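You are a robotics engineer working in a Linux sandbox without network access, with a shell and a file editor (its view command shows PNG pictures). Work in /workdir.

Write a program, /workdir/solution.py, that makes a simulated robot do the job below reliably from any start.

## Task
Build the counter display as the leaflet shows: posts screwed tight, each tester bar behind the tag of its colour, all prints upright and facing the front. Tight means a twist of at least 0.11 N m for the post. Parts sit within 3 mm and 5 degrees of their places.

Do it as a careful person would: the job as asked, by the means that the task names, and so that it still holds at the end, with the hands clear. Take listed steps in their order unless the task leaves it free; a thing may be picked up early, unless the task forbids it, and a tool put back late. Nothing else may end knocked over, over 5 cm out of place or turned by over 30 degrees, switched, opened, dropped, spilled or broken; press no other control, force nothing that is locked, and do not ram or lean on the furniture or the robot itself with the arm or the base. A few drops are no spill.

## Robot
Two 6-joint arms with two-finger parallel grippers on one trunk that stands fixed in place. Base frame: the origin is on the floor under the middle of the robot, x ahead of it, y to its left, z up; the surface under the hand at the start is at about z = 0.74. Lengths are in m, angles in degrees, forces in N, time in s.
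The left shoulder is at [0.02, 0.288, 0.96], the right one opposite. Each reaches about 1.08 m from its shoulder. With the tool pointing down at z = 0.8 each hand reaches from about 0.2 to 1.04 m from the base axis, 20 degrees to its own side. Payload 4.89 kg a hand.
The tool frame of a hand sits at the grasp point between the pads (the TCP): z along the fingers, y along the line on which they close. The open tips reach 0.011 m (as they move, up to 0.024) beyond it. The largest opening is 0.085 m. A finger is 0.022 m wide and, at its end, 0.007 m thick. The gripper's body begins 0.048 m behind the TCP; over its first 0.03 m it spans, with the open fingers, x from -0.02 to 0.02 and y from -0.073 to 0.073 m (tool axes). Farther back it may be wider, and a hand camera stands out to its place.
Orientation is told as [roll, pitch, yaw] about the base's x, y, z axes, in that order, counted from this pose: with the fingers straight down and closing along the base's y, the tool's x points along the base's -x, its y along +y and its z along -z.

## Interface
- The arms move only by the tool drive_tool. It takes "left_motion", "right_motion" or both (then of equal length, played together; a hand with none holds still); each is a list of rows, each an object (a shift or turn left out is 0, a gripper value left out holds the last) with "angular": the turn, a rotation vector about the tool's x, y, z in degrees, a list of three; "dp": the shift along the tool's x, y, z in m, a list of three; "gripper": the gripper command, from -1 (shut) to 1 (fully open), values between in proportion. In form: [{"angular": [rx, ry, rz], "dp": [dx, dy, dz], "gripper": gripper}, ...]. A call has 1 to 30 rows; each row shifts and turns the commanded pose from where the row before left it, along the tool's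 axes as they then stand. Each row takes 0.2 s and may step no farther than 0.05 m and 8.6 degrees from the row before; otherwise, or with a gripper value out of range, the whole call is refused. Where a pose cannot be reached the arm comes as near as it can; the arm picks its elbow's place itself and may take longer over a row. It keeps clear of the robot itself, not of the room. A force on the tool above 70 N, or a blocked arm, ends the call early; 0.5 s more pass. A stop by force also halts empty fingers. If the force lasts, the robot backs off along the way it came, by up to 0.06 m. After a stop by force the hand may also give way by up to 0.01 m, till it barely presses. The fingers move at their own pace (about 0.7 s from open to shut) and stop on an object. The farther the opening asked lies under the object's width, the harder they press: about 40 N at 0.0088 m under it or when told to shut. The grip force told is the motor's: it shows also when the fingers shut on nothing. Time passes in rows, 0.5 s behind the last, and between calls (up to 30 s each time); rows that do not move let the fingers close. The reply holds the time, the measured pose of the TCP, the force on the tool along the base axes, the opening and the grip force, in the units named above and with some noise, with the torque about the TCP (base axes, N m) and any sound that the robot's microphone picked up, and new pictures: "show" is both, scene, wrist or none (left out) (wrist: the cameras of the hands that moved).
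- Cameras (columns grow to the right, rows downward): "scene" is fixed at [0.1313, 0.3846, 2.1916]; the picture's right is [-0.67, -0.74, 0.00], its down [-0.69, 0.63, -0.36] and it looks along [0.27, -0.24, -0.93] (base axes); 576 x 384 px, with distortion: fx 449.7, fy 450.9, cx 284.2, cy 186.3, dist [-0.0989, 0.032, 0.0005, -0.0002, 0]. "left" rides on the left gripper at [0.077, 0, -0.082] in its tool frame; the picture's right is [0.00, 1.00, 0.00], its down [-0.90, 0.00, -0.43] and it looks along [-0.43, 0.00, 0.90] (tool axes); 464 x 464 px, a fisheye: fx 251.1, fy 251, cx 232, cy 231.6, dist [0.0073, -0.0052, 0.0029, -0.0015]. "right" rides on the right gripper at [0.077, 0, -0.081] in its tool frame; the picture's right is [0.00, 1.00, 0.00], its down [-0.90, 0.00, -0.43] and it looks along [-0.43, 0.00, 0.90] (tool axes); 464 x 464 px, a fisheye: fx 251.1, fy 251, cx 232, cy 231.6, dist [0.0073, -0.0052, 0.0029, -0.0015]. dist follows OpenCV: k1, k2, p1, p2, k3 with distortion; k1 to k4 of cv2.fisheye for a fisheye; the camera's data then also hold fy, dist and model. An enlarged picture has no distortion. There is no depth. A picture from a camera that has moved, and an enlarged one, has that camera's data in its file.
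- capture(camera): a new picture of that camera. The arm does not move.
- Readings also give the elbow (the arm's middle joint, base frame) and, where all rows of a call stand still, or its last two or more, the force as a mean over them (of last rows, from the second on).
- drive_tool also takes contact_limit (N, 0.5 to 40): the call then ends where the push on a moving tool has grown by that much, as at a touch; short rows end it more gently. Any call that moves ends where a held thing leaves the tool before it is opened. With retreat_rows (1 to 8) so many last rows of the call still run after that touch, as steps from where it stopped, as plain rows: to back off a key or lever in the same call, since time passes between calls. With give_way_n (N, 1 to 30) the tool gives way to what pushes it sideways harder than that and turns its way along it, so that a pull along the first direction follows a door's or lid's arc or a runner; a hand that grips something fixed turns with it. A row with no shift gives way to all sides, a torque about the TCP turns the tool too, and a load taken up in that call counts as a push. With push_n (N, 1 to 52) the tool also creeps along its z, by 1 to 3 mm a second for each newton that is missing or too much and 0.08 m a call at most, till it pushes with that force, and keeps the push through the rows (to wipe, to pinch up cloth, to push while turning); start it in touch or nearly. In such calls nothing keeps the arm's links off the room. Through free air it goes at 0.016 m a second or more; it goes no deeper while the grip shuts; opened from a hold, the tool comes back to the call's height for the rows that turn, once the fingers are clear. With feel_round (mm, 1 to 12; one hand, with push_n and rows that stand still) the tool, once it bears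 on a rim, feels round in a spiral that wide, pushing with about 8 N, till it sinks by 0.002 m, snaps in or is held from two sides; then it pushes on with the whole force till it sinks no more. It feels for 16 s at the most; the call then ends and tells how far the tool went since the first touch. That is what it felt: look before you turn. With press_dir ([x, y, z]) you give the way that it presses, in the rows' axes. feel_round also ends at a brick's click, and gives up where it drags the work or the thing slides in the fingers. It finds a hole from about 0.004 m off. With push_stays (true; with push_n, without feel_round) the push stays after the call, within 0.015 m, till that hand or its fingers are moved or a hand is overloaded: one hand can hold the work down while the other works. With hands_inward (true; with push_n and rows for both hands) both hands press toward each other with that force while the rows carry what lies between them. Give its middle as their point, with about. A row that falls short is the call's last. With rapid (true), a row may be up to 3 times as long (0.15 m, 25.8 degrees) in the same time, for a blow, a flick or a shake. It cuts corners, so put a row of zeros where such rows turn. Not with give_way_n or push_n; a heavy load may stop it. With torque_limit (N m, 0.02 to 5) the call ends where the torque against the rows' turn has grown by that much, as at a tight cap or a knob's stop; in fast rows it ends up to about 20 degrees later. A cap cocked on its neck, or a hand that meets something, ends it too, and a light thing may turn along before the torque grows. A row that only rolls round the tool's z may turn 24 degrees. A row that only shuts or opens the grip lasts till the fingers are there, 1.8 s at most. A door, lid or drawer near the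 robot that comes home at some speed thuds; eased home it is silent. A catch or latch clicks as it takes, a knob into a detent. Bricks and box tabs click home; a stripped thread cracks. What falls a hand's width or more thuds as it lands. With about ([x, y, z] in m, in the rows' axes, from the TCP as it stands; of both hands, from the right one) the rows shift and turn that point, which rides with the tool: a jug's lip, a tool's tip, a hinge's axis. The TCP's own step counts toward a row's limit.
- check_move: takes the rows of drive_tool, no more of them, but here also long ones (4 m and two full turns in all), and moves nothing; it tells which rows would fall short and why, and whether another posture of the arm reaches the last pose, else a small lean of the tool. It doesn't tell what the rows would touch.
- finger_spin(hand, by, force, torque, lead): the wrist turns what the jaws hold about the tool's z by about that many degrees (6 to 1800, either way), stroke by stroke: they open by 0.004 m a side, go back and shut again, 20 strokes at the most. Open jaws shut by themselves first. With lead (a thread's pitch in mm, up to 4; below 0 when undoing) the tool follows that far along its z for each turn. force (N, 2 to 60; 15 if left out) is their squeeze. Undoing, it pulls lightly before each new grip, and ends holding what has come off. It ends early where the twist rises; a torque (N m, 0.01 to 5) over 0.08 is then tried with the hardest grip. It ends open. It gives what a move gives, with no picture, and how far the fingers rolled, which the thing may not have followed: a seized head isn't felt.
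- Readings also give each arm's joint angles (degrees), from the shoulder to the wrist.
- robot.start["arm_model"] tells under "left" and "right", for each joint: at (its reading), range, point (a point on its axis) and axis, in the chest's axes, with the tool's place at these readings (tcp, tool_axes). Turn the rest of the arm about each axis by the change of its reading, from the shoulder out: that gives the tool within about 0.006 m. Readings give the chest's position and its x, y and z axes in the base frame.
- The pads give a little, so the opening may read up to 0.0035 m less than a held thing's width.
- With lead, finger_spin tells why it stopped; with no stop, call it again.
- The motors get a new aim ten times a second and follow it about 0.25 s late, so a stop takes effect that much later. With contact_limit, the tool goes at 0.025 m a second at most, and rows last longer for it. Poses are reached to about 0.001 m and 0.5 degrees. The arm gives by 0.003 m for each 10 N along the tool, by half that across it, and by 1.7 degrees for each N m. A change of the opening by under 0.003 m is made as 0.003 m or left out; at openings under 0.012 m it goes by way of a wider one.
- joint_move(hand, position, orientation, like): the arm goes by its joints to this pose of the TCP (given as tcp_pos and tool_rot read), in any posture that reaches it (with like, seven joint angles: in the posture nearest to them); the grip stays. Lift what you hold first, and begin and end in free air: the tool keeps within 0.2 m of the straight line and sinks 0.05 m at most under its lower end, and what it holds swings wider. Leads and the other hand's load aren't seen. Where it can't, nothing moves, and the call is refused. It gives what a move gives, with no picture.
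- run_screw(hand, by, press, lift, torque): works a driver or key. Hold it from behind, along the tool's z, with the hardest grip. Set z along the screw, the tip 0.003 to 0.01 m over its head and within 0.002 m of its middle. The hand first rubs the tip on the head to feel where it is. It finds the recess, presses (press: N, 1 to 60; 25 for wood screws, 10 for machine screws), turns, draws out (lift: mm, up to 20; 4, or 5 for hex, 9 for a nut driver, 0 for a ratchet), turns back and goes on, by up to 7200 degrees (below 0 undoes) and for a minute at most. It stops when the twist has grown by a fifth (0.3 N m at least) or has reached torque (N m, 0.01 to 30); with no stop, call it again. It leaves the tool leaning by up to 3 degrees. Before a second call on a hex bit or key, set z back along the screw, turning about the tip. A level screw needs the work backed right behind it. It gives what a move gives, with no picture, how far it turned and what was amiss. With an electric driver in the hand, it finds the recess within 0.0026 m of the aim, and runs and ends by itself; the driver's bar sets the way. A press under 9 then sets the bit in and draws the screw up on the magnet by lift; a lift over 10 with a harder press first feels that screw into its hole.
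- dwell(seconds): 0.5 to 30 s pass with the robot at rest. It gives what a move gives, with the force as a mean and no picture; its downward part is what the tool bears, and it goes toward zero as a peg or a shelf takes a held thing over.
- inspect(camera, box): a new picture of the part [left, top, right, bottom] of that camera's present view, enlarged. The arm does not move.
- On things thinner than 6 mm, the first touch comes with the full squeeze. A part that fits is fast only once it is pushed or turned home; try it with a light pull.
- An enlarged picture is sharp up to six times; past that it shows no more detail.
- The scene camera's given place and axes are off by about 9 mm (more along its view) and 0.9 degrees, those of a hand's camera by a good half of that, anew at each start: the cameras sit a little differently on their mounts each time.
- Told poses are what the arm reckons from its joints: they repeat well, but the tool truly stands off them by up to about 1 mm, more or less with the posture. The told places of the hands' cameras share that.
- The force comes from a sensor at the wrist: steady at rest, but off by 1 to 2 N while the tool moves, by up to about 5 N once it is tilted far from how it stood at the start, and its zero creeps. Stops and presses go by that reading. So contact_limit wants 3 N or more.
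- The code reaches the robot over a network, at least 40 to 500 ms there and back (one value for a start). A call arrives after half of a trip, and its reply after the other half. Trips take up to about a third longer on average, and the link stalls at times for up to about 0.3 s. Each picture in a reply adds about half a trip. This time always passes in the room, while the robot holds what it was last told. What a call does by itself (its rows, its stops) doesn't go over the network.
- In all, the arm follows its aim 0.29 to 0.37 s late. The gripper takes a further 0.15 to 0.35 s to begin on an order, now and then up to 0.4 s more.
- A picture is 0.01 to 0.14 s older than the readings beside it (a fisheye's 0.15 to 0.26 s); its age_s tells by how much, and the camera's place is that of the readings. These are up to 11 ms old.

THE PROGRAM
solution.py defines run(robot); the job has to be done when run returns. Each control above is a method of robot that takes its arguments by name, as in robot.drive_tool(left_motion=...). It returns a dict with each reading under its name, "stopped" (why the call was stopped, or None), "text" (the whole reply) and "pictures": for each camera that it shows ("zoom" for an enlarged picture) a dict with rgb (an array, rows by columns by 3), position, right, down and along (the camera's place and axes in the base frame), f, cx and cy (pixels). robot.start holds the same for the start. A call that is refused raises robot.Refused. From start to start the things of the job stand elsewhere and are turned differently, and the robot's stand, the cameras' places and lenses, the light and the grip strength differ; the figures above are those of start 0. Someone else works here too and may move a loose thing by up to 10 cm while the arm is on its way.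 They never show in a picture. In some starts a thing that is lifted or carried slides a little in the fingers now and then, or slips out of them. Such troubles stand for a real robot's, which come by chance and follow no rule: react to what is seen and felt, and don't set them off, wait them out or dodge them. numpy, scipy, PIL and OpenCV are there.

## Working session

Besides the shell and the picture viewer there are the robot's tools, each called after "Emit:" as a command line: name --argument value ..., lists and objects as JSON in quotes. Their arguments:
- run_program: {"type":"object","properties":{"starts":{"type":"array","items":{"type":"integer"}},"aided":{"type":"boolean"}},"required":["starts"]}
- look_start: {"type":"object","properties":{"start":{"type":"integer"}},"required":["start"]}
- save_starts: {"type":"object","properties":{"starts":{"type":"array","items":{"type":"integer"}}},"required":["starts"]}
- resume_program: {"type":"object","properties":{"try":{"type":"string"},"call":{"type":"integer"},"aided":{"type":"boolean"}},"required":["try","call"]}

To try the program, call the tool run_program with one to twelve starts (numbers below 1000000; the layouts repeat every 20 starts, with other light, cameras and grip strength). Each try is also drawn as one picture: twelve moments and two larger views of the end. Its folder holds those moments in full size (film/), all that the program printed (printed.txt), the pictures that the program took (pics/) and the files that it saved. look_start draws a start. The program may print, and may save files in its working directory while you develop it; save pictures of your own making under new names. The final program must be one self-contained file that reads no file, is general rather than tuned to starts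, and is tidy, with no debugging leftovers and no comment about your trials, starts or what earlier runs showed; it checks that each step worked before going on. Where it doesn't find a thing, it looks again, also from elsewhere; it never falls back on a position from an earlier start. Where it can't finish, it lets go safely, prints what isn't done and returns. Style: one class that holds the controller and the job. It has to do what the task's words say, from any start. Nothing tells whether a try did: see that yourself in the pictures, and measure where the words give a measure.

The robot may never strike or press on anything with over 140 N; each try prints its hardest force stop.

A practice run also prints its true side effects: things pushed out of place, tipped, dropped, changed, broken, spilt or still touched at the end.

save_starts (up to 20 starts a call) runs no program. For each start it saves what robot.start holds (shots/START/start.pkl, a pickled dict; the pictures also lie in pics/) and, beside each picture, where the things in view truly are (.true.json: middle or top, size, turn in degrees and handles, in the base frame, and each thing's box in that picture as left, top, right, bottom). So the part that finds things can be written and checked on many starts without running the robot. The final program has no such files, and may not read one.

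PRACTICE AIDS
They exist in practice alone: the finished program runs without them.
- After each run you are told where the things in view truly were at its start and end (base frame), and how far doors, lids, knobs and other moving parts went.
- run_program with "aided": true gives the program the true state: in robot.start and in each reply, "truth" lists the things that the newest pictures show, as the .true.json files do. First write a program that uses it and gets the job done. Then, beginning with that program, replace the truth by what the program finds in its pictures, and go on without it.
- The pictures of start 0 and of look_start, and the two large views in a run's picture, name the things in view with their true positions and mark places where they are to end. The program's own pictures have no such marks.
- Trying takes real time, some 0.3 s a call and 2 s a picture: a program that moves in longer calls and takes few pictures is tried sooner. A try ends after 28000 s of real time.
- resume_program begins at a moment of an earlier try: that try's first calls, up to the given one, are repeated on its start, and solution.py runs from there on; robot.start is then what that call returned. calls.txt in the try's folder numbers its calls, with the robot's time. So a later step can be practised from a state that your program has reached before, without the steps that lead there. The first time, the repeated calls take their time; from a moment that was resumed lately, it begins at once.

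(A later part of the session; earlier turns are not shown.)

```bash
cd /workdir; cat tmp/make.py; cat tmp/sub.py; cat src/g_*.py
```

```text
import glob,re,sys
s=''.join(open(f).read() for f in sorted(glob.glob('/workdir/src/[a-h]_*.py'))+['/workdir/src/z_dev.py','/workdir/src/y_tail.py'])
if 'final' in sys.argv:
    s=re.sub(r'#DEV\{.*?#DEV\}\n','',s,flags=re.S); s=''.join(l for l in s.splitlines(True) if '#DEV' not in l)
open('/workdir/solution.py','w').write(s); compile(s,'s','exec'); print(len(s.splitlines()),'lines')
def sub(f,a,b,n=1):
    s=open(f).read(); assert s.count(a)>=1,(f,a); assert n==0 or s.count(a)==n,(f,a,s.count(a)); open(f,'w').write(s.replace(a,b))
A,B,C,D,E_,F,G,Z=['/workdir/src/'+x for x in ('a_head.py','b_motion.py','c_vision.py','d_fit.py','e_find.py','f_grasp.py','g_job.py','z_dev.py')]

    # ------------------------------------------------------------------ putting parts in

    def line_up(self, hand, part, turn, wary):
        """Holds the part over its place, if wary before it first, and measures both; gives the tool's last pose."""
        earlier, located = [], False
        for attempt in range(not wary, 7):
            tool = self.hover(part) @ turn @ inverse(part.hold)
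            if not attempt:
                self.travel(hand, frame((-0.055, 0, 0.045)) @ tool, tool)
            elif self.offset(hand, tool) > 0.015:
                self.travel(hand, tool)
            else:
                self.drive(hand, tool, step=0.01)
            corners = np.vstack([carry(pose, part.shape.corners) for pose in (part.pose, self.place(part))])
            views = self.close_views(hand, corners)
            self.keep("hover", views, part=part.name, hand=hand)  #DEV
            in_hand = self.follow_hold(part, views)
            if not (self.follow(part.carrier, earlier + views) or located):
                earlier, located = [], True
                self.locate(self.base)
                self.park(OTHER[hand])
            elif self.apart(part, part.pose, self.hover(part) @ turn) < 0.004 and (in_hand or attempt > 1):
                trusted = in_hand or self.firm(hand, part.grasp)
                return self.place(part) @ turn @ inverse(part.hold) if trusted else None
            elif not attempt:
                earlier = views
        return None

    def lower_in(self, hand, part, goal, pecks):
        """Lowers the part gently, trying the likeliest spots in turn; tells whether it went in."""
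        depth, bite, *play = np.multiply(FITS[part.kind], MM)
        axes, grid = part.carrier.pose[:3, :2], np.stack(np.meshgrid(*[np.linspace(-6, 6, 61)] * 2), -1) * MM
        belief = (1 + ((grid / (0.4 * MM + 0.7 * np.array(play))) ** 2).sum(2)) ** -2.0
        rim = depth + 0.016
        for _ in range(pecks):
            chance = cv2.GaussianBlur(belief, (0, 0), play[0] / (0.3 * MM), sigmaY=play[1] / (0.3 * MM))
            offset = grid.reshape(-1, 2)[chance.argmax()]
            aim = frame(axes @ offset) @ goal
            self.drive(hand, frame((rim + 0.0015) * Z) @ aim, step=0.005)
            self.drive(hand, frame(-0.014 * Z) @ aim, step=0.0015, contact_limit=4)
            miss = difference(goal, self.tool(hand))[0]
            self.log("  peck", (offset / MM).round(1), (miss / MM).round(1), self.state[hand + "_force"])  #DEV
            if 0.0025 < miss[2] < depth - bite:
                self.drive(hand, frame(-(miss[2] + 0.004) * Z) @ self.aim[hand], step=0.002, contact_limit=10)
                miss = difference(goal, self.tool(hand))[0]
                self.log("  push", (miss / MM).round(1), self.state[hand + "_force"])  #DEV
            if miss[2] < 0.0033:
                return True
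            if miss[2] > depth + 0.004:
                part.hold = inverse(self.tool(hand)) @ frame((depth - miss[2]) * Z) @ part.pose
                goal, miss[2] = frame((miss[2] - depth) * Z) @ goal, depth
                if pecks == PECKS[0]:
                    break
            rim = max(miss[2], depth - 0.001)
            belief *= 1 - 0.85 * np.exp(-(((grid - miss @ axes) / play) ** 4).sum(2))
            if miss[2] < depth - 0.002:
                self.drive(hand, frame((rim - miss[2]) * Z) @ self.aim[hand], step=0.005)
        self.drive(hand, frame(0.015 * Z) @ self.aim[hand], step=0.005)
        return False

    def put_in(self, hand, part, turn):
        """Puts the held part into its seat and lets go."""
        self.park(OTHER[hand])
        self.sabotage(hand, part, turn)  #DEV
        for pecks in PECKS:
            goal = self.line_up(hand, part, turn, pecks > PECKS[0] or part.kind in ("cheek", "shelf"))
            if goal is not None and self.lower_in(hand, part, goal, pecks):
                self.let_go(hand, self.released(part.grasp))
                return
        self.set_down(hand)
        raise RuntimeError(f"the {part.name} doesn't go into its seat")

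    def mishaps(self, part):
        """Poses in which the part may be amiss: on the rim of its seat with both ends or one, or back to front."""
        depth, half = FITS[part.kind][0] * MM, part.shape.corners.max(0)
        along = np.eye(3)[half[:2].argmax()]
        ends = frame(np.outer([1, -1], along * half))
        tilts = frame(turn=np.outer([1, -1], np.cross(Z, along)) * depth / (2 * along @ half))
        cocked = list(ends @ tilts @ inverse(ends)) * (part.kind != "post")
        backward = [frame(turn=np.pi * Z)] * (part.kind in ("shelf", "header"))
        return part.pose @ np.array([frame(depth * Z)] + cocked + backward)

    def verdict(self, part, view):
        """The best score of a placed part at its place in one picture, and the best pose and score off it."""
        before = part.carrier.pose
        self.follow(part.carrier, [view])
        sights, home, astray = self.sights([view], part), 0, (part.pose, 0)
        for start in (part.pose, *self.mishaps(part)):
            pose, score = self.settle(part, start, sights, 1, 1, 1, 1)
            shifts = carry(pose, part.shape.corners) - carry(part.pose, part.shape.corners)
            if np.abs([*shifts[:, 2], *shifts.mean(0) / 2, shifts.max() / 8]).max() < 0.4 * FITS[part.kind][0] * MM:
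                home = max(home, score)
            elif score > astray[1]:
                astray = pose, score
        self.log("  seated %s %.2f %.2f" % (part.name, home, astray[1]), self.change(part, part.pose, astray[0]), self.error(part, part.pose))  #DEV
        self.put(part.carrier, before)
        return home, astray

    def seated(self, hand, part, raised):
        """Side views that show the part, let go of, at its place or so far above it; none if it isn't there."""
        part.pose, part.placed, part.hand = part.carrier.pose @ frame(raised * Z) @ part.seat, True, hand
        facing, distance = [Y, -Y] if part.kind == "cheek" else [X], 0.19 + 0.3 * part.shape.size
        views, verdicts = [], []
        self.grip(hand, 0.085)
        for count, least, lead in ((1, SEEN, 0.03), (2, SEEN, 0), (3, MAYBE, -0.04)):
            views = self.viewpoints(hand, carry(part.pose, part.shape.corners), distance, count, facing, views)
            if not views:
                raise RuntimeError(f"the {part.name} can't be looked at")
            self.keep("seated", views[-1:], part=part.name)  #DEV
            verdicts.append(self.verdict(part, views[-1]))
            home, off = np.mean([(home, astray[1]) for home, astray in verdicts], axis=0)
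            if home > max(least, off + lead):
                return views
        part.pose = max((astray for _, astray in verdicts), key=lambda fit: fit[1])[0]
        part.lost, part.askew = off < FOUND, True
        return []

    def plan_spin(self, post):
        """The hand and turn that take the post straight from above."""
        upright = [g for g in self.grasps["post"] if g.tool[2, 2] < -0.999][:1]
        options = {hand: self.options(hand, post, upright, True) for hand in SIDE}
        hand = min(SIDE, key=lambda hand: options[hand][0][0] - 2 * SIDE[hand] * post.pose[1, 3])
        if options[hand][0][0] == np.inf:
            raise RuntimeError("no hand reaches the post from above")
        return hand, upright[0], options[hand][1][0]

    def screw_down(self, post):
        """Turns a post that stands on its stud until it is tight, and checks that it has come down."""
        hand = self.approach(post, self.plan_spin)[0]
        for _ in range(5):
            self.state = self.robot.finger_spin(hand=hand, by=1800, lead=1.25, torque=TWIST)
            self.log("  spin", self.state.get("fingers rolled"), self.state["stopped"], self.tool(hand)[:3, 3].round(4))  #DEV
            tight = "rose to the torque" in (self.state["stopped"] or "")
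            if tight:
                break
        self.aim[hand] = self.tool(hand)
        self.let_go(hand, 0.045)
        if not (self.seated(hand, post, 0) and tight):
            post.placed = not post.lost
            raise RuntimeError("the post isn't down and tight")

    # ------------------------------------------------------------------ the job

    def install(self, part):
        """Takes one part on from wherever it is until it sits in its place."""
        for hand in SIDE:
            if self.held[hand] and self.held[hand] is not part:
                self.set_down(hand)
        shelves = [thing for thing in self.built.members if thing.kind == "shelf" and thing.placed]
        if self.base.lost or any(self.apart(shelf, shelf.pose, self.place(shelf)) > 0.006 for shelf in shelves):
            self.log("  !base again")  #DEV
            self.locate(self.base)
        if not part.placed:
            hand = self.holder(part) or self.pick(part)
            for _ in SIDE:
                costs, turns = self.options(hand, part, [part.grasp], False)
                if costs[0] < np.inf:
                    break
                self.hand_over(hand, part)
                hand = OTHER[hand]
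            self.put_in(hand, part, turns[0])
            views = self.seated(hand, part, THREAD * (part.kind == "post"))
            if not (views and self.read_print(part, views)):
                part.placed = False
                raise RuntimeError(f"the {part.name} doesn't sit in its place")
        if part.kind == "post":
            self.screw_down(part)
        if part.carrier is self.base:
            self.built.members.append(part)
            self.built.shape = assemble([(self.base.shape, 0 * Z)]
                                        + [(t.shape, t.seat[:3, 3] / MM) for t in self.built.members[1:]])

    def review(self):
        """Looks once more at the parts that a falling one may have knocked out of their seats."""
        for part in self.things[1:]:
            if part.placed and part.kind not in ("cheek", "post"):
                part.placed = bool(self.seated(part.hand, part, 0))
        self.shaken = False

    def choose(self, part):
        """Gives this place the one of its like parts that lies nearest to it."""
        alike = [p for p in self.things if p.name == part.name and not (p.placed or p.lost)]
        other = min(alike, key=lambda p: np.linalg.norm(self.middle(p) - self.place(part)[:3, 3]), default=part)
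        part.pose, part.lost, other.pose, other.lost = other.pose, other.lost, part.pose, part.lost

    def persist(self, tries, step, *arguments):
        """Carries out a step, beginning it again after each mishap; raises if it can't be done."""
        for remaining in reversed(range(tries)):
            try:
                return step(*arguments)
            except self.failures:
                trouble = __import__("sys").exception(); self.log("  TROUBLE", trouble, *([] if isinstance(trouble, RuntimeError) else ["!!", __import__("traceback").format_exc()]))  #DEV
                self.troubles = getattr(self, "troubles", 0) + 1 + 2 * ("nowhere" in str(trouble))  #DEV
                if self.troubles > 5 and self.DROP and step == self.install and arguments[0].kind in ("tag", "bar", "post"):  #DEV
                    self.log("  GIVEN UP", arguments[0].name); arguments[0].given_up = 1; self.troubles = 0; return self.leave()  #DEV
                if self.troubles > 7: raise  #DEV
                if not remaining:
                    raise

    def leave(self):
        """Lets go of everything safely and takes both hands out of the way."""
        for hand in sorted(SIDE, key=lambda hand: self.held[hand] is not None):
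            try:
                if self.held[hand]:
                    self.set_down(hand)
                self.park(hand)
            except self.failures as trouble:
                print(f"The {hand} hand stays where it is: {trouble}.")

    def build(self):
        """The whole job, in the leaflet's order."""
        waiting = self.things[1:]
        self.keep("start", self.first_view.values())  #DEV
        waiting = [part for part in waiting if not part.placed]  #DEV
        try:
            self.persist(3, self.find_base)
            self.persist(3, self.survey)
            for _ in range(2 * len(waiting)):
                if not waiting:
                    return
                self.log("==", waiting[0].name)  #DEV
                self.choose(waiting[0])
                self.persist(10, self.install, waiting[0])
                if self.shaken:
                    self.persist(3, self.review)
                waiting = [part for part in self.things[1:] if not part.placed]
                waiting = [part for part in waiting if not getattr(part, "given_up", 0)]  #DEV
            raise RuntimeError("parts keep leaving their seats")
        except self.failures as trouble:
            print(f"Stopped: {trouble}. Not done:", ", ".join(part.name for part in waiting))
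        finally:
            self.leave()
            self.finish()  #DEV
```

```bash
cd /workdir; cat src/f_grasp.py
```

```text
    # ------------------------------------------------------------------ choosing grasps

    def place(self, part):
        """Where the part goes when it is put in; a post stands on its thread until it is screwed down."""
        return part.carrier.pose @ frame(THREAD * Z * (part.kind == "post")) @ part.seat

    def hover(self, part):
        """Where the part is held to line it up: over its place, or before it if it would hide the posts."""
        return self.place(part) @ frame(np.array([-45 * (part.kind == "header"), 0, FITS[part.kind][0] + 18]) * MM)

    def alternatives(self, part, picking):
        """Turns of the part that make no difference to a grasp, or that the closing jaws make up for."""
        if part.kind == "post":
            return yaws(12), np.zeros(12)
        leans = np.array([0, 4, -4, 8, -8] if picking and part.kind == "shelf" else [0])
        middle = frame(part.shape.middle)
        return middle @ frame(turn=leans[:, None] * DEG * Y) @ inverse(middle), np.abs(leans) * 0.2

    def released(self, grasp):
        return max(grasp.width + 0.005, 0.0125)

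    def options(self, hand, part, grasps, picking, shift=0 * Z):
        """For each grasp, its cost where the part is picked up or put in, and the part's best turn for it."""
        pose = frame(shift) @ part.pose if picking else self.place(part)
        turns, extra = self.alternatives(part, picking)
        floor = carry(pose, part.shape.corners)[:, 2].min()
        obstacles = joined([self.obstacles(part), below(floor)])
        tools = pose @ turns[:, None] @ np.array([grasp.tool for grasp in grasps])
        widths = np.array([grasp.width + 0.008 if picking else self.released(grasp) for grasp in grasps])
        costs = np.full(tools.shape[:2], np.inf)
        for width in set(widths):
            some = tools[:, widths == width].reshape(-1, 4, 4)
            path = [some, some @ frame(-0.03 * Z), some @ frame(-STANDOFF * Z), frame(0.04 * Z) @ some]
            gaps = np.min([self.clearance(hand, poses, width, obstacles) for poses in path], axis=0)
            _, roll, housings = self.arm(hand, some)
            cost = (4 * (1 + some[:, 2, 2]) + 120 * np.maximum(0.003 - gaps, 0) + np.maximum(np.abs(roll) - 1.4, 0)
                    + 6 * np.maximum(np.linalg.norm(housings[:, 2] - HUB[hand], axis=1) - 0.74, 0)
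                    + 10 * np.maximum(-SIDE[hand] * some[:, 1, 3] - 0.22, 0))
            costs[:, widths == width] = np.where(gaps > 0.3 * MM, cost, np.inf).reshape(len(turns), -1)
        costs += extra[:, None]
        return costs.min(0), turns[costs.argmin(0)]

    def plan_pick(self, part):
        """The hand, grasp and turn with which the part is best taken to its place, or else to a freer spot."""
        grasps, obstacles = self.grasps[part.kind], self.obstacles(part)
        picks = {hand: self.options(hand, part, grasps, True) for hand in SIDE}
        puts = {hand: self.options(hand, part, grasps, False) for hand in SIDE}
        weary = {hand: 0.6 * max(sum(tried == hand for tried, _ in part.tried) - 1, 0) for hand in SIDE}
        choices = [(grasp.cost + picks[hand][0][i] + min(puts[hand][0][i], 9) + 0.3 * part.tried.count((hand, i))
                    + weary[hand], hand, i)
                   for hand in SIDE for i, grasp in enumerate(grasps) if picks[hand][0][i] < np.inf]
        for aside, (cost, hand, i) in itertools.product((False, True), sorted(choices)[:60]):
            grasp, turn = grasps[i], picks[hand][1][i]
            tool = part.pose @ turn @ grasp.tool
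            if aside:
                onward = frame(0.05 * Z) @ part.pose @ turn
            elif puts[hand][0][i] < np.inf:
                onward = self.hover(part) @ puts[hand][1][i]
            else:
                onward = self.plan_handover(hand, part, grasp, puts[OTHER[hand]][0])[0]
            around = joined([self.obstacles()] + self.other_arm(hand, parked=True))
            if (onward is not None
                    and self.route(hand, self.tool(hand), tool @ frame(-STANDOFF * Z), grasp.width + 0.02, around)
                    and self.route(hand, frame(0.03 * Z) @ tool, onward @ grasp.tool, grasp.width, obstacles,
                                   self.load(part, inverse(grasp.tool)))):
                self.log("  plan", part.name, hand, "cost %.1f" % cost, "ASIDE" * aside, "width", grasp.width, "along", grasp.tool[:3, 2].round(2), (grasp.tool[:3, 3] / MM).round())  #DEV
                part.tried.append((hand, i))
                return hand, grasp, turn
        self.make_room(part)
        raise RuntimeError(f"no hand could take the {part.name} where it lay")

    def make_room(self, part):
        """Frees a part that the jaws can't get round: drags it or, after that, moves a loose neighbour aside."""
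        loose = [p for p in self.things[1:] if not (p.placed or p.lost or p.carrier.lost or p.drags)]
        gaps = [box_gaps(*self.load(part, part.pose), *self.load(p, p.pose)).min() for p in loose]
        if part.drags and min(gaps, default=1) < 0.025:
            self.log("  !ROOM", loose[np.argmin(gaps)].name)  #DEV
            self.set_down(self.pick(loose[np.argmin(gaps)]))
        else:
            part.drags += 1
            self.drag(part)

    def touches(self, hand, part):
        """Poses in which the shut jaws can bear on top of the part, the steepest and nearest to its middle first."""
        boxes, half = self.load(part, part.pose)
        bulk, turns = np.prod(half, axis=1).argmax(), downward(12, 15, 30, 45)
        spots = carry(boxes[bulk], np.array(list(itertools.product((0, 0.75, -0.75), repeat=3))) * half[bulk])
        spots = np.unique((spots * (1, 1, 0) / 0.003).round(), axis=0) * 0.003 + 2 * Z
        spots[:, 2] -= np.min([ray_box(spots, -Z, *box) for box in zip(boxes, half)], axis=0)
        lowest = np.clip(-10 * turns[:, 2, :3], -1, 1) * (0.011, 0.007, 0) + fingertip(0) * Z
        spots = spots[np.isfinite(spots[:, 2])]
        tools = combined(frame(spots), turns @ frame(-lowest))
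        cost = np.add.outer(norm(spots - boxes[bulk, :3, 3]) / part.shape.size, 3 * turns[:, 2, 2]).ravel()
        tools, obstacles = tools[cost.argsort()], self.obstacles(part)
        for up, back in ((0, 0), (0.006, 0), (0.006, 0.03), (0.006, STANDOFF)):
            tools = tools[self.clearance(hand, frame(up * Z) @ tools @ frame(-back * Z), 0, obstacles) > MM]
        return tools[::len(tools) // 300 + 1]

    def plan_drag(self, part):
        """A hand, its pose on the part and a shift that makes the part fit to be taken, or else gives it more room."""
        obstacles, grasps, spare = self.obstacles(part), self.grasps[part.kind], []
        touches = {hand: self.touches(hand, part) for hand in sorted(SIDE, key=lambda h: -SIDE[h] * part.pose[1, 3])}
        lengths = np.roll([0.015, 0.025, 0.045, 0.07, 0.12], 1 - part.drags)
        for graze, length, way in itertools.product((MM, 9 * MM), lengths, ring(16)):
            steps = frame(np.linspace(0, length, 7)[:, None] * way + 0.004 * Z)
            gaps = box_gaps(*self.load(part, steps[:, None] @ part.pose), *obstacles).min(1)
            if not min(gaps[0], 0) - graze <= gaps.min() < (np.inf if graze == MM else min(gaps[0], 0) - MM):
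                continue
            for hand, tools in touches.items():
                for step in steps[:0:-2]:
                    tools = tools[self.clearance(hand, step @ tools, 0, obstacles) > MM]
                if len(tools):
                    if all(self.options(hand, part, grasps, True, far * way)[0].min() < 8
                           for far in (length, 0.75 * length)):
                        return hand, tools[0], length * way
                    over = carry(steps[-1] @ part.pose, part.shape.corners) + 0.06 * Z
                    spare.append((point_gaps(over, *obstacles).mean(), hand, tools[0], length * way))
                    break
        if not spare:
            raise RuntimeError(f"no hand can get at the {part.name}")
        return max(spare, key=lambda plan: plan[0])[1:]

    def drag(self, part):
        """Draws a part that the jaws can't get round into the open, under their tips."""
        hand, tool, shift = self.plan_drag(part)
        self.log("  DRAG", part.name, hand, (shift / MM).round(), tool[:3, 2].round(2))  #DEV
        self.park(OTHER[hand])
        self.grip(hand, 0)
        over = frame(0.006 * Z) @ tool
        self.travel(hand, over @ frame(-STANDOFF * Z))
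        self.drive(hand, over @ frame(-0.015 * Z), over, frame(-0.012 * Z) @ tool, step=0.003, contact_limit=5)
        self.log("  touch", (difference(tool, self.tool(hand))[0] / MM).round(1), self.state[hand + "_force"], self.state["stopped"])  #DEV
        if self.state["stopped"] and self.offset(hand, tool) < 0.012:
            down = -self.aim[hand][2, :3]
            self.drive(hand, frame(shift) @ self.aim[hand], step=0.003, push_n=6, press_dir=down.tolist())
            self.log("  dragged", (difference(tool, self.tool(hand))[0] / MM).round(1), self.state[hand + "_force"])  #DEV
            part.pose, part.lost = frame(shift) @ part.pose, True
        self.drive(hand, frame(0.006 * Z) @ self.aim[hand], step=0.003)
        self.back_off(hand)

    def plan_handover(self, giver, part, grasp, puts):
        """The part's pose in the air and the other hand's grasp, given that hand's costs at the place."""
        taker, grasps = OTHER[giver], self.grasps[part.kind]
        poses, half = gripper_boxes(grasp.width + 0.008)
        giving = joined([(tool @ poses, half) for tool in (grasp.tool, grasp.tool @ frame(-0.03 * Z))])
        spots = frame([(x, -0.03, self.table + z) for x in (0.45, 0.55) for z in (0.3, 0.38)])
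        turns = frame(turn=Rotation.random(700, random_state=self.random).as_rotvec()) @ frame(-part.shape.middle)
        airs = combined(spots, turns)
        costs, obstacles = puts + [other.cost for other in grasps], self.obstacles(part)
        airs = airs[box_gaps(*self.load(part, airs[:, None]), *obstacles).min(1) > 0.025]
        for i in np.argsort(costs)[:np.isfinite(costs).sum()]:
            other = grasps[i]
            poses, half = gripper_boxes(other.width + 0.016)
            backed = other.tool @ frame(-np.array([0, 0.03, STANDOFF])[:, None] * Z)
            side_by_side = other.tool[:3, 2] @ grasp.tool[:3, 2] > 0.4
            if side_by_side or box_gaps(backed[:, None] @ poses, half, *giving).min() < 0.002:
                continue
            tools = {giver: airs @ grasp.tool, taker: airs @ other.tool}
            worth = 0
            for hand, tool in tools.items():
                good, roll, housings = self.arm(hand, tool)
                good &= self.arm(hand, tool @ frame(-STANDOFF * Z))[0]
                aside = (SIDE[hand] * (housings[..., 1] + 0.03)).min(1)
                ease = 5 * aside - tool[:, 2, 2] - 0.3 * np.abs(roll)
                worth = worth + np.where(good & (aside > 0.03), ease, -np.inf)
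            best = np.argsort(-worth)[:min(40, np.isfinite(worth).sum())]
            gaps = np.min([self.clearance(hand, tool[best] @ frame(-back * Z), 0.085, obstacles)
                           for hand, tool in tools.items() for back in (0, STANDOFF)], axis=0)
            if (gaps > 0.025).any():
                return airs[best[gaps > 0.025][0]], other
        return None, None

    # ------------------------------------------------------------------ taking and giving

    def stand_off(self, hand, part, grasp, tool):
        """Opens the jaws as far as there is room round the grasp and brings the hand in line with it."""
        obstacles = joined([self.obstacles(part)] + self.other_arm(hand))
        widths = np.minimum(grasp.width + np.array([0.02, 0.014, 0.008]), 0.085)
        gaps = [min(self.clearance(hand, tool[None], width, obstacles)[0], 0.004) for width in widths]
        self.grip(hand, widths[np.argmax(np.array(gaps) > max(gaps) - MM)])
        self.travel(hand, tool @ frame(-STANDOFF * Z))

    def back_off(self, hand, distance=STANDOFF):
        self.drive(hand, self.aim[hand] @ frame(-distance * Z), step=0.015)

    def advance(self, hand, part, tool):
        """Brings the open jaws round the part, or backs off and raises if they meet something."""
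        for way in ([tool @ frame(-0.04 * Z), tool], [tool]):
            self.drive(hand, *way, step=0.005, contact_limit=6)
            if self.offset(hand, tool) < 0.003:
                return
            self.log("  !advance", self.state["stopped"], *[(v / MM).round(1) for v in difference(self.tool(hand), tool)], self.state[hand + "_force"])  #DEV
            if not self.state["stopped"]:
                break
        self.drive(hand, tool @ frame(-STANDOFF * Z), step=0.015)
        raise RuntimeError(f"the {hand} hand met something on its way to the {part.name}")

    def shut_on(self, hand, part, grasp, pose):
        """Shuts the jaws on the part at this pose, or backs off and raises if they don't hold it."""
        opening = self.width(hand)
        self.grip(hand, 0)
        self.log("  shut", hand, self.width(hand), self.state[hand + "_finger_force"], self.state[hand + "_force"])  #DEV
        if not self.firm(hand, grasp):
            self.grip(hand, opening)
            self.back_off(hand)
            raise RuntimeError(f"the jaws didn't close on the {part.name}")
        self.held[hand], part.grasp, part.hold = part, grasp, inverse(self.tool(hand)) @ pose

    def let_go(self, hand, width):
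        self.held[hand] = None
        self.grip(hand, width)
        self.back_off(hand)

    def approach(self, part, plan):
        """Brings open jaws round a part at rest, after a last look at it; gives the hand, grasp and turn."""
        for _ in range(5):
            if part.lost:
                self.locate(part)
            if not part.before:
                self.watch(part)
            hand, grasp, turn = plan(part)
            self.park(OTHER[hand])
            self.stand_off(hand, part, grasp, part.pose @ turn @ grasp.tool)
            expected, views = part.pose, self.close_views(hand, carry(part.pose, part.shape.corners))
            self.keep("approach", views, part=part.name)  #DEV
            if not self.follow(part, views):
                self.miss(part)
            elif self.apart(part, part.pose, expected) < 0.008:
                self.advance(hand, part, part.pose @ turn @ grasp.tool)
                return hand, grasp, turn
        raise RuntimeError(f"the {part.name} isn't seen clearly from near by")

    def pick(self, part):
        """Takes the part and lifts it out of its stand; gives the hand that holds it."""
        try:
            hand, grasp, turn = self.approach(part, self.plan_pick)
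            self.shut_on(hand, part, grasp, part.pose @ turn)
        except RuntimeError:
            self.miss(part)
            raise
        self.move_clear(hand, 0.03, unit(np.vstack([Z, Z + ring(8), Z + 3 * ring(8)])) if part.askew else Z[None], 0)
        return hand

    def hand_over(self, giver, part):
        """Passes the part to the other hand, in a grasp with which that can put it in."""
        taker = OTHER[giver]
        self.park(taker)
        self.follow_hold(part, self.close_views(giver, carry(part.pose, part.shape.corners)))
        given = Record(tool=inverse(part.hold), width=part.grasp.width)
        puts = self.options(taker, part, self.grasps[part.kind], False)[0]
        for _ in range(8):
            pose, grasp = self.plan_handover(giver, part, given, puts)
            if grasp:
                break
        else:
            self.set_down(giver)
            raise RuntimeError(f"the {part.name} can't be passed to the {taker} hand")
        self.travel(giver, pose @ given.tool)
        self.follow_hold(part, self.close_views(giver, carry(part.pose, part.shape.corners)))
        self.stand_off(taker, part, grasp, part.pose @ grasp.tool)
        self.keep("handover", self.close_views(taker, carry(part.pose, part.shape.corners)), part=part.name)  #DEV
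        self.advance(taker, part, part.pose @ grasp.tool)
        self.shut_on(taker, part, grasp, part.pose)
        self.let_go(giver, min(given.width + 0.008, 0.085))
        self.park(giver)

    def set_down(self, hand):
        """Lays what the hand holds on a free spot of the table and lets go."""
        part, base = self.held[hand], self.base.pose[:3, 3]
        spots = frame([base + (x, y, 0.03) for x in np.arange(-0.12, 0.3, 0.05) for y in np.arange(-0.4, 0.5, 0.05)])
        rests = combined(frame(turn=np.array([0 * Z] + LYING[part.kind]) * DEG), self.alternatives(part, False)[0])
        lying = [rest for rest in rests if (rest @ inverse(part.hold))[2, 2] < -0.5] or [DOWN @ part.hold]
        tools = []
        for rest, yaw in itertools.product(lying, yaws(4)):
            foot = (*self.middle(part, rest)[:2], carry(rest, part.shape.corners)[:, 2].min())
            tools.extend(spots @ yaw @ inverse(frame(foot)) @ rest @ inverse(part.hold))
        tools, width = np.array(tools), self.width(hand) + 0.02
        gaps = self.clearance(hand, tools, width, self.surroundings(hand), self.load(part, part.hold))
        cost = norm(tools[:, :3, 3] - self.tool(hand)[:3, 3]) + tools[:, 2, 2] - 50 * gaps
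        self.travel(hand, *tools[cost.argsort()[:40:5]])
        self.drive(hand, frame(-0.04 * Z) @ self.aim[hand], step=0.003, contact_limit=5)
        self.let_go(hand, min(self.width(hand) + 0.012, 0.085))
        part.askew, part.before = True, None
```

```bash
cd /workdir; sed -n 1,140p src/a_head.py; cat tmp/t82.py
```

```text
"""Builds the counter display: cheeks, posts, shelves, tags, tester bars and header.

Parts are found by fitting their shapes to the hand cameras' pictures. A pose is a 4 x 4
matrix in the robot's base frame. A part's own frame has its origin under its middle, x to
the back of the finished display, y to the left and z up. Shapes are given in millimetres.
"""
import itertools
from types import SimpleNamespace as Record

import cv2
import numpy as np
from scipy import ndimage
from scipy.spatial.transform import Rotation

MM = 0.001
DEG = np.pi / 180
X, Y, Z = np.eye(3)
SIDE = {"left": 1, "right": -1}
OTHER = {"left": "right", "right": "left"}

# The tool pointing down, its camera's place, each arm's first joint and where its hand waits.
DOWN = np.diag([-1.0, 1.0, -1.0, 1.0])
LENS = np.array([0.077, 0.0, -0.082])
HUB = {"left": np.array([0.06, 0.42, 0.96]), "right": np.array([0.06, -0.42, 0.96])}
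PARKING = {"left": (0.38, 0.36, 1.1), "right": (0.38, -0.45, 1.1)}

# Radii of the balls that enclose an arm: three wrist housings, two links between them, the forearm.
GIRTHS = np.array([0.052, 0.06, 0.068, 0.052, 0.066, 0.06, 0.06, 0.06])

# A colour is a stretch in (log red/green, log blue/green), a slack round it and a range of
# log brightness, all counted from the table's wood.
COLOURS = {
    "teal": ((-0.38, 0.21), (-1.3, 0.17), 0.08, -2.0, 0.1),
    "white": ((-0.11, 0.19), (-0.14, 0.25), 0.05, -0.15, 1.0),
    "wood": ((0.06, -0.12), (0.35, -0.5), 0.08, -1.8, -0.25),
    "mint": ((-0.5, 0.18), (-1.1, 0.2), 0.09, -0.9, 0.3),
    "rose": ((0.1, 0.3), (0.3, 0.38), 0.07, -1.1, 0.2),
    "oat": ((-0.05, 0.04), (-0.03, -0.04), 0.05, -0.7, 0.3),
    "charcoal": ((-0.13, 0.24), (-0.18, 0.33), 0.05, -2.5, -0.55),
}

# blocks: x, y and z range, rounding, colour.  rods: x, y, z range, radius, colour.
# pockets: x and y range, z.  holes: x, y, z, radius.  marks: x, y and z range, colour.
# pillow: x, y, z and rounding along one long edge of a pack, from its middle to its fin.
# prints: x of a face, then y and z of the corners of a line that is printed on it.
SHAPES = {
    "base": dict(
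        blocks=[(-104, 104, -155, 155, 0, 18, 0, "teal")],
        rods=[(82, y, 18, 31, 4, None) for y in (110, -110)],
        pockets=[(-88.5, 44.5, y - 5.5, y + 5.5, 18) for y in (136, -136)]),
    "cheek": dict(
        blocks=[(4, 65.7, -5, 5, 0, 88, 0.6, "wood"), (-65.7, 4, -5, 5, 0, 28, 0.6, "wood")],
        rods=[(36, 0, 88, 101, 3.5, None), (-36.7, 0, 28, 41, 3.5, None)]),
    "post": dict(rods=[(0, 0, 0, 190, 11, "wood"), (0, 0, 190, 205, 3.5, None)]),
    "shelf": dict(
        blocks=[(-28, 28, -146, 146, 0, 18, 0, "white")],
        pockets=[(-0.4, 22.2, y - 59.4, y + 59.4, 18) for y in (64, -64)]
        + [(-23.5, -16.7, y - 23.5, y + 23.5, 18) for y in (64, -64)],
        holes=[(0, y, 18, 3.9) for y in (136, -136)],
        marks=[(-29, -27, -146, 146, 0, 18, None)]),
    "tag": dict(blocks=[(-3, 3, -23, 23, 0, 27, 0.6, "own")], marks=[(-4, 4, -24, 24, 0, 14, None)]),
    "bar": dict(
        blocks=[(-10.5, 10.5, -41, 41, 0, 61, 8, None), (-0.4, 0.4, -57.3, 57.3, 0, 61, 0, None)],
        pillow=[(10, 0, 60.5, 5.6), (10, 35.6, 58.8, 3.9), (9.7, 41.4, 57.4, 5), (8, 47.1, 58.7, 1.4),
                (3.9, 50, 58.6, 1.3), (1.5, 52.3, 59, 0)],
        prints=[(-10.5, -6, 54, -40, 54, -40, 42, -8.5, 42, -8.5, 34.8, 5.5, 34.8, 5.7, 50, -5, 50),
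                (-10.5, 28.5, 45, 28.5, 35, 18.5, 35, 18.5, 45), (-10.5, 40, 18.3, -40, 18.3)],
        marks=[(-11, 11, -40, 40, 55, 62, "own"), (-11, -10, -40, 40, 29, 32, "own"), (-11, -10, 7, 17, 29, 50, "own"),
               (10, 11, -40, 40, 36, 39, "own"), (10, 11, -40, 40, 48, 50, "own"), (-11, 11, -40, 40, -1, 1, "own"),
               (-1, 1, -58, 58, -1, 60, None)]),
    "header": dict(
        blocks=[(-13, 13, -124, 124, 0, 12, 0, "teal"), (-3, 3, -95, 95, 12, 91, 0, "teal")],
        holes=[(0, y, 12, 4.7) for y in (110, -110)],
        marks=[(-2.9, 4, -96, 96, 13, 92, "white")]),
}

# The leaflet's order: kind, colour, index of the part that carries it (0 is the base), place on that.
LEAFLET = [
    ("cheek", None, 0, (-22, 136, 6)), ("cheek", None, 0, (-22, -136, 6)),
    ("post", None, 0, (82, 110, 18)), ("post", None, 0, (82, -110, 18)),
    ("shelf", None, 0, (-58.4, 0, 34)), ("shelf", None, 0, (14.3, 0, 94)),
    ("tag", "mint", 5, (-20.1, 64, 7)), ("tag", "rose", 5, (-20.1, -64, 7)),
    ("tag", "charcoal", 6, (-20.1, 64, 7)), ("tag", "oat", 6, (-20.1, -64, 7)),
    ("bar", "mint", 5, (10.9, 64, 6)), ("bar", "rose", 5, (10.9, -64, 6)),
    ("bar", "charcoal", 6, (10.9, 64, 6)), ("bar", "oat", 6, (10.9, -64, 6)),
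    ("header", None, 0, (82, 0, 208)),
]

# How far a post is screwed down, and with what twist in N m.
THREAD, TWIST = 6 * MM, 0.17

# How many spots are tried for a seat after the first, second and third look at it.
PECKS = (5, 9, 16)

# How deep a part goes into its seat, from what depth on it may be pushed, and its play in x and y.
FITS = {"cheek": (12, 5, 0.6, 0.6), "post": (7, 2, 0.8, 0.8), "shelf": (14, 2, 1.2, 1.2),
        "tag": (11, 2, 0.4, 0.5), "bar": (12, 2, 0.8, 1.8), "header": (15, 2, 1.8, 1.8)}

# Ways to take a part: cost, closing axis, width, points for the pads to cover.
GRASPS = {
    "cheek": [(0, Y, 10, [(22, 0, 72)]), (1, X, 62, [(35, 0, 55)]), (3, Y, 10, [(-52, 0, 14), (52, 0, 14)]),
              (3, Z, 28, [(-12, 0, 14), (-56, 0, 14)])],
    "post": [(0, Y, 22, [(0, 0, 162)]), (1, Y, 22, [(0, 0, 100)]), (4, Y, 22, [(0, 0, 30)])],
    "shelf": [(0, X, 56, [(0, 0, 11)]), (1, X, 56, [(0, 45, 11), (0, -45, 11)]), (1, Z, 18, [(20, 0, 9), (-20, 0, 9)])],
    "tag": [(0, X, 6, [(0, 0, 22.5)]), (1, Y, 46, [(0, 0, 12)]), (2, Y, 46, [(0, 0, z) for z in (4, 17, 22)]),
            (2, X, 6, [(0, 0, 4.5), (0, 18, 13.5), (0, -18, 13.5)]), (3, Z, 27, [(0, y, 13.5) for y in (0, 16, -16)])]
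    + [(5, np.cos(a) * Y + np.sin(a) * Z, 46 * np.cos(a) + 27 * abs(np.sin(a)), [(0, 0, 13.5)])
       for a in np.array([15, -15, 30, -30, 45, -45]) * DEG],
    "bar": [(0, X, 21, [(0, 0, 52)]), (1, Z, 61, [(0, 28, 30.5), (0, -28, 30.5)]),
            (2, X, 21, [(0, 0, 9), (0, 32, 30.5), (0, -32, 30.5)]), (2, Z, 61, [(0, 0, 30.5)])],
    "header": [(0, X, 6, [(0, 0, 70)]), (1, X, 6, [(0, 55, 70), (0, -55, 70)]), (1, Z, 12, [(9, 0, 6), (-9, 0, 6)]),
               (1, X, 26, [(0, 0, 4)]), (4, X, 6, [(0, 82, 60), (0, -82, 60)])],
}

# Faces that tell which way round a part is: x, the least share of the print that stands out,
# then y and z ranges of print and of plain ground.
PRINTS = {
    "tag": [(-3, 0.3, [(-7, 7, 15.5, 22)], [(-21.5, -20, 14, 24), (20, 21.5, 14, 24), (-18, 18, 24.5, 25)])],
    "bar": [(-10.5, 0.72, [(19, 28, 36, 48), (-6, 4, 36, 48)], [(8, 15, 34, 46), (31, 37, 33, 43), (-39, -31, 32, 39)]),
            (10.5, 0.68, [(-12, 14, 15, 30)], [(-14, 14, 35, 39), (-21, -17, 15, 30), (20, 23, 15, 30)])],
}

# The piece of rack, or the peg, that keeps a part upright.
RACKS = {"cheek": (-50, 50, -11, 11, -3, 12), "post": (-4, 4, -4, 4, -3, 12),
         "tag": (-28, 28, -15, 15, -3, 8), "bar": (-28, 28, -35, 35, -3, 12)}

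# How a part that doesn't stand upright may lie, as turns in degrees.
LYING = {"base": [], "cheek": [90 * X, -90 * X], "post": [90 * X], "shelf": [90 * Y, -90 * Y, 180 * Y],
         "tag": [90 * Y, -90 * Y], "bar": [90 * Y, -90 * Y], "header": [97 * Y, -97 * Y]}

# How far a part that has been knocked may lean in its rack or on a neighbour.
LEANING = {"cheek": 9 * X, "tag": 12 * Y, "bar": 14 * Y}

# Stretches of the table round the base (x and y range) and the parts that are sought there first.
ZONES = [((-250, 150, 160, 560), ("shelf", "cheek")), ((0, 350, -500, -100), ("header",)),
         ((-230, 100, -500, -170), ("post", "bar", "tag")), ((-330, -110, -220, 220), ()), ((110, 330, -200, 160), ())]

# Spaces round the base that the hands keep out of: the wall, the leaflet and the shop's stock.
KEEP_OUT = [(-900, 900, 620, 900, 0, 1500), (165, 600, 80, 620, 0, 280), (-300, 600, -900, -520, 0, 90)]

from t74 import *
import t74
for i in eval(sys.argv[1]):
    m=Mock(i); m.Refused=KeyError; b=B(m); b.verbose=0; b.out=[]; plans=[]
    log=b.log
    b.log=lambda *a,log=log:(plans.append(a) if a[0]=='  plan' else 0, log(*a))
    T=true_parts(b,truth(i)); b.base.pose=S.frame(np.array([p for p in T if p.name=='oat bar'][0].truth['centre'])*[1,1,0]+[.15,.255,.74]); b.base.lost=False
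    o=b.base.pose; b.wall=o[1,3]+.62; ko=S.boxes_of(S.KEEP_OUT); b.room[1:]=[(o@ko[0],ko[1])]
    for p in b.things[1:]:
        q=[q for q in T if q.name==p.name]
        if not q: p.pose=o@S.frame([.2,-.25,0]); p.lost=False; continue
        q=q[0]; T=[x for x in T if x is not q]; p.pose,p.lost=q.pose,False
    b.racks=[(p.pose@x,h) for p in b.things if p.kind in S.RACKS for x,h in [S.boxes_of([S.RACKS[p.kind]])]]
    t=time.time(); ok='ok'
    try:
        for p in b.things[1:]: b.choose(p); b.persist(4,b.install,p)
        b.leave()
    except RuntimeError as e: ok='FAIL %s %s'%(p.name,e)
    print(i,ok,'%.0fs'%(time.time()-t),m.rows,' '.join(a[2][0]+a[3][5:] for a in plans),*list(dict.fromkeys(b.out)),flush=True)
```

```bash
cd /workdir; ls; ls -d tries/* 2>/dev/null | tail -50 | tr '\n' ' '; cat tmp/t74.py | head -80
```

```text
pics
runs
shots
solution.py
src
start0
tmp
from dev import *
from mock import Mock,truth
import collections,signal,warnings
warnings.simplefilter('ignore')
class Late(Exception): pass
def _late(*a): raise Late('late')
signal.signal(signal.SIGALRM,_late)
_mg=S.make_grasps; cache={}
S.make_grasps=lambda shape,ways: cache.setdefault(id(ways),None) or cache.__setitem__(id(ways),_mg(shape,ways)) or cache[id(ways)]
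class B(S.DisplayBuilder):
    def keep(s,*a,**k): pass
    def error(s,*a): return ''
    def log(s,*a):
        t=' '.join(map(str,a))
        if s.verbose: print(t)
        if 'TROUBLE' in t or '!' in t or 'DRAG' in t or 'ASIDE' in t: s.out.append(t.strip()[:50])
    def close_views(s,h,p): return []
    def follow(s,*a): return True
    def follow_hold(s,*a): return True
    def watch(s,p): pass
    def locate(s,p): p.lost=False
    def read_print(s,*a): return True
    def lower_in(s,*a): return True
    def screw_down(s,*a): pass
    def seated(s,hand,part,r): part.pose,part.placed=part.carrier.pose@part.seat,True; return [1]
    def grip(s,h,w):
        super().grip(h,w or s.want); s.robot.st[h+'_finger_force']=0 if w else 40
    def drag(s,p): s.want=0.001; super().drag(p)
    def shut_on(s,h,part,g,pose): s.want=g.width; super().shut_on(h,part,g,pose)
    def hand_over(s,*a): s.out.append('HANDOVER'); super().hand_over(*a)
    def set_down(s,*a): s.out.append('SETDOWN'); super().set_down(*a)
def scene(seed,ks):
    rng=np.random.default_rng(seed); i=int(rng.integers(20)); k=int(rng.choice(ks))
    m=Mock(i); m.Refused=KeyError; b=B(m); b.verbose=0; b.out=[]
    T=true_parts(b,truth(i)); b.base.pose=S.frame(np.array([p for p in T if p.name=='oat bar'][0].truth['centre'])*[1,1,0]+[.15,.255,.74]); b.base.lost=False
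    o=b.base.pose; b.wall=o[1,3]+.62; ko=S.boxes_of(S.KEEP_OUT); b.room[1:]=[(o@ko[0],ko[1])]
    for p in b.things[1:]:
        q=[q for q in T if q.name==p.name]
        if not q: p.pose=o@S.frame([.2,-.25,0]); p.lost=False; continue
        q=q[0]; T=[x for x in T if x is not q]; p.pose,p.lost=q.pose,False
    b.racks=[(p.pose@x,h) for p in b.things if p.kind in S.RACKS for x,h in [S.boxes_of([S.RACKS[p.kind]])]]
    for p in b.things[1:k]: b.choose(p); p.pose,p.placed=p.carrier.pose@p.seat,True
    p=b.things[k]; b.choose(p)
    for h in S.SIDE: m.st.update(state(dict(hand=h,tool=S.frame(S.PARKING[h])@S.DOWN,width=.085))); b.state=m.st; b.skew[h]=np.eye(4); b.aim[h]=b.tool(h)
    a,c=b.middle(p),b.place(p)[:3,3]; obs=b.obstacles(p)
    while 1:
        mid=a+rng.choice([0,1,rng.random(),rng.random()])*(c-a)+rng.normal(size=3)*(.03+.2*p.shape.size)
        rests=b.rests(p,True)[1:]; pose=S.frame(turn=rng.random()*7*S.Z)@rests[rng.integers(len(rests))]@S.frame(-p.shape.middle)
        pose[:3,3]+=mid; pose[2,3]+=b.table+.002-S.carry(pose,p.shape.corners)[:,2].min()
        if np.abs(b.middle(p,pose)-o[:3,3])[:2].max()<.1 or (np.abs(b.middle(p,pose)-o[:3,3])[:2]<[.104,.155]).all(): pose[2,3]+=.017
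        if mid[0]>o[0,3]-.2 and S.box_gaps((pose@p.shape.boxes[0])[None],p.shape.boxes[1],*obs).min()>0: break
    p.pose,p.askew=pose,True
    return b,p,i
if __name__=='__main__':
  ks=eval(sys.argv[1]); C=collections.Counter()
  for seed in eval(sys.argv[2]):
    b,p,i=scene(seed,ks); b.verbose=len(sys.argv)>3; t=time.time(); at=((b.middle(p)-b.base.pose[:3,3])*1e3).round()
    try: signal.alarm(25); b.persist(6,b.install,p); ok='ok'
    except (RuntimeError,Late) as e: ok='FAIL' if isinstance(e,RuntimeError) else 'LATE'
    signal.alarm(0)
    C[p.kind,ok,'H'*('HANDOVER' in b.out)]+=1
    if ok!='ok' or set(b.out)-{'HANDOVER'}: print(seed,'L%d'%i,p.name,ok,at,'%.0fs'%(time.time()-t),*list(dict.fromkeys(b.out))[:7],flush=True)
  print(C)
```

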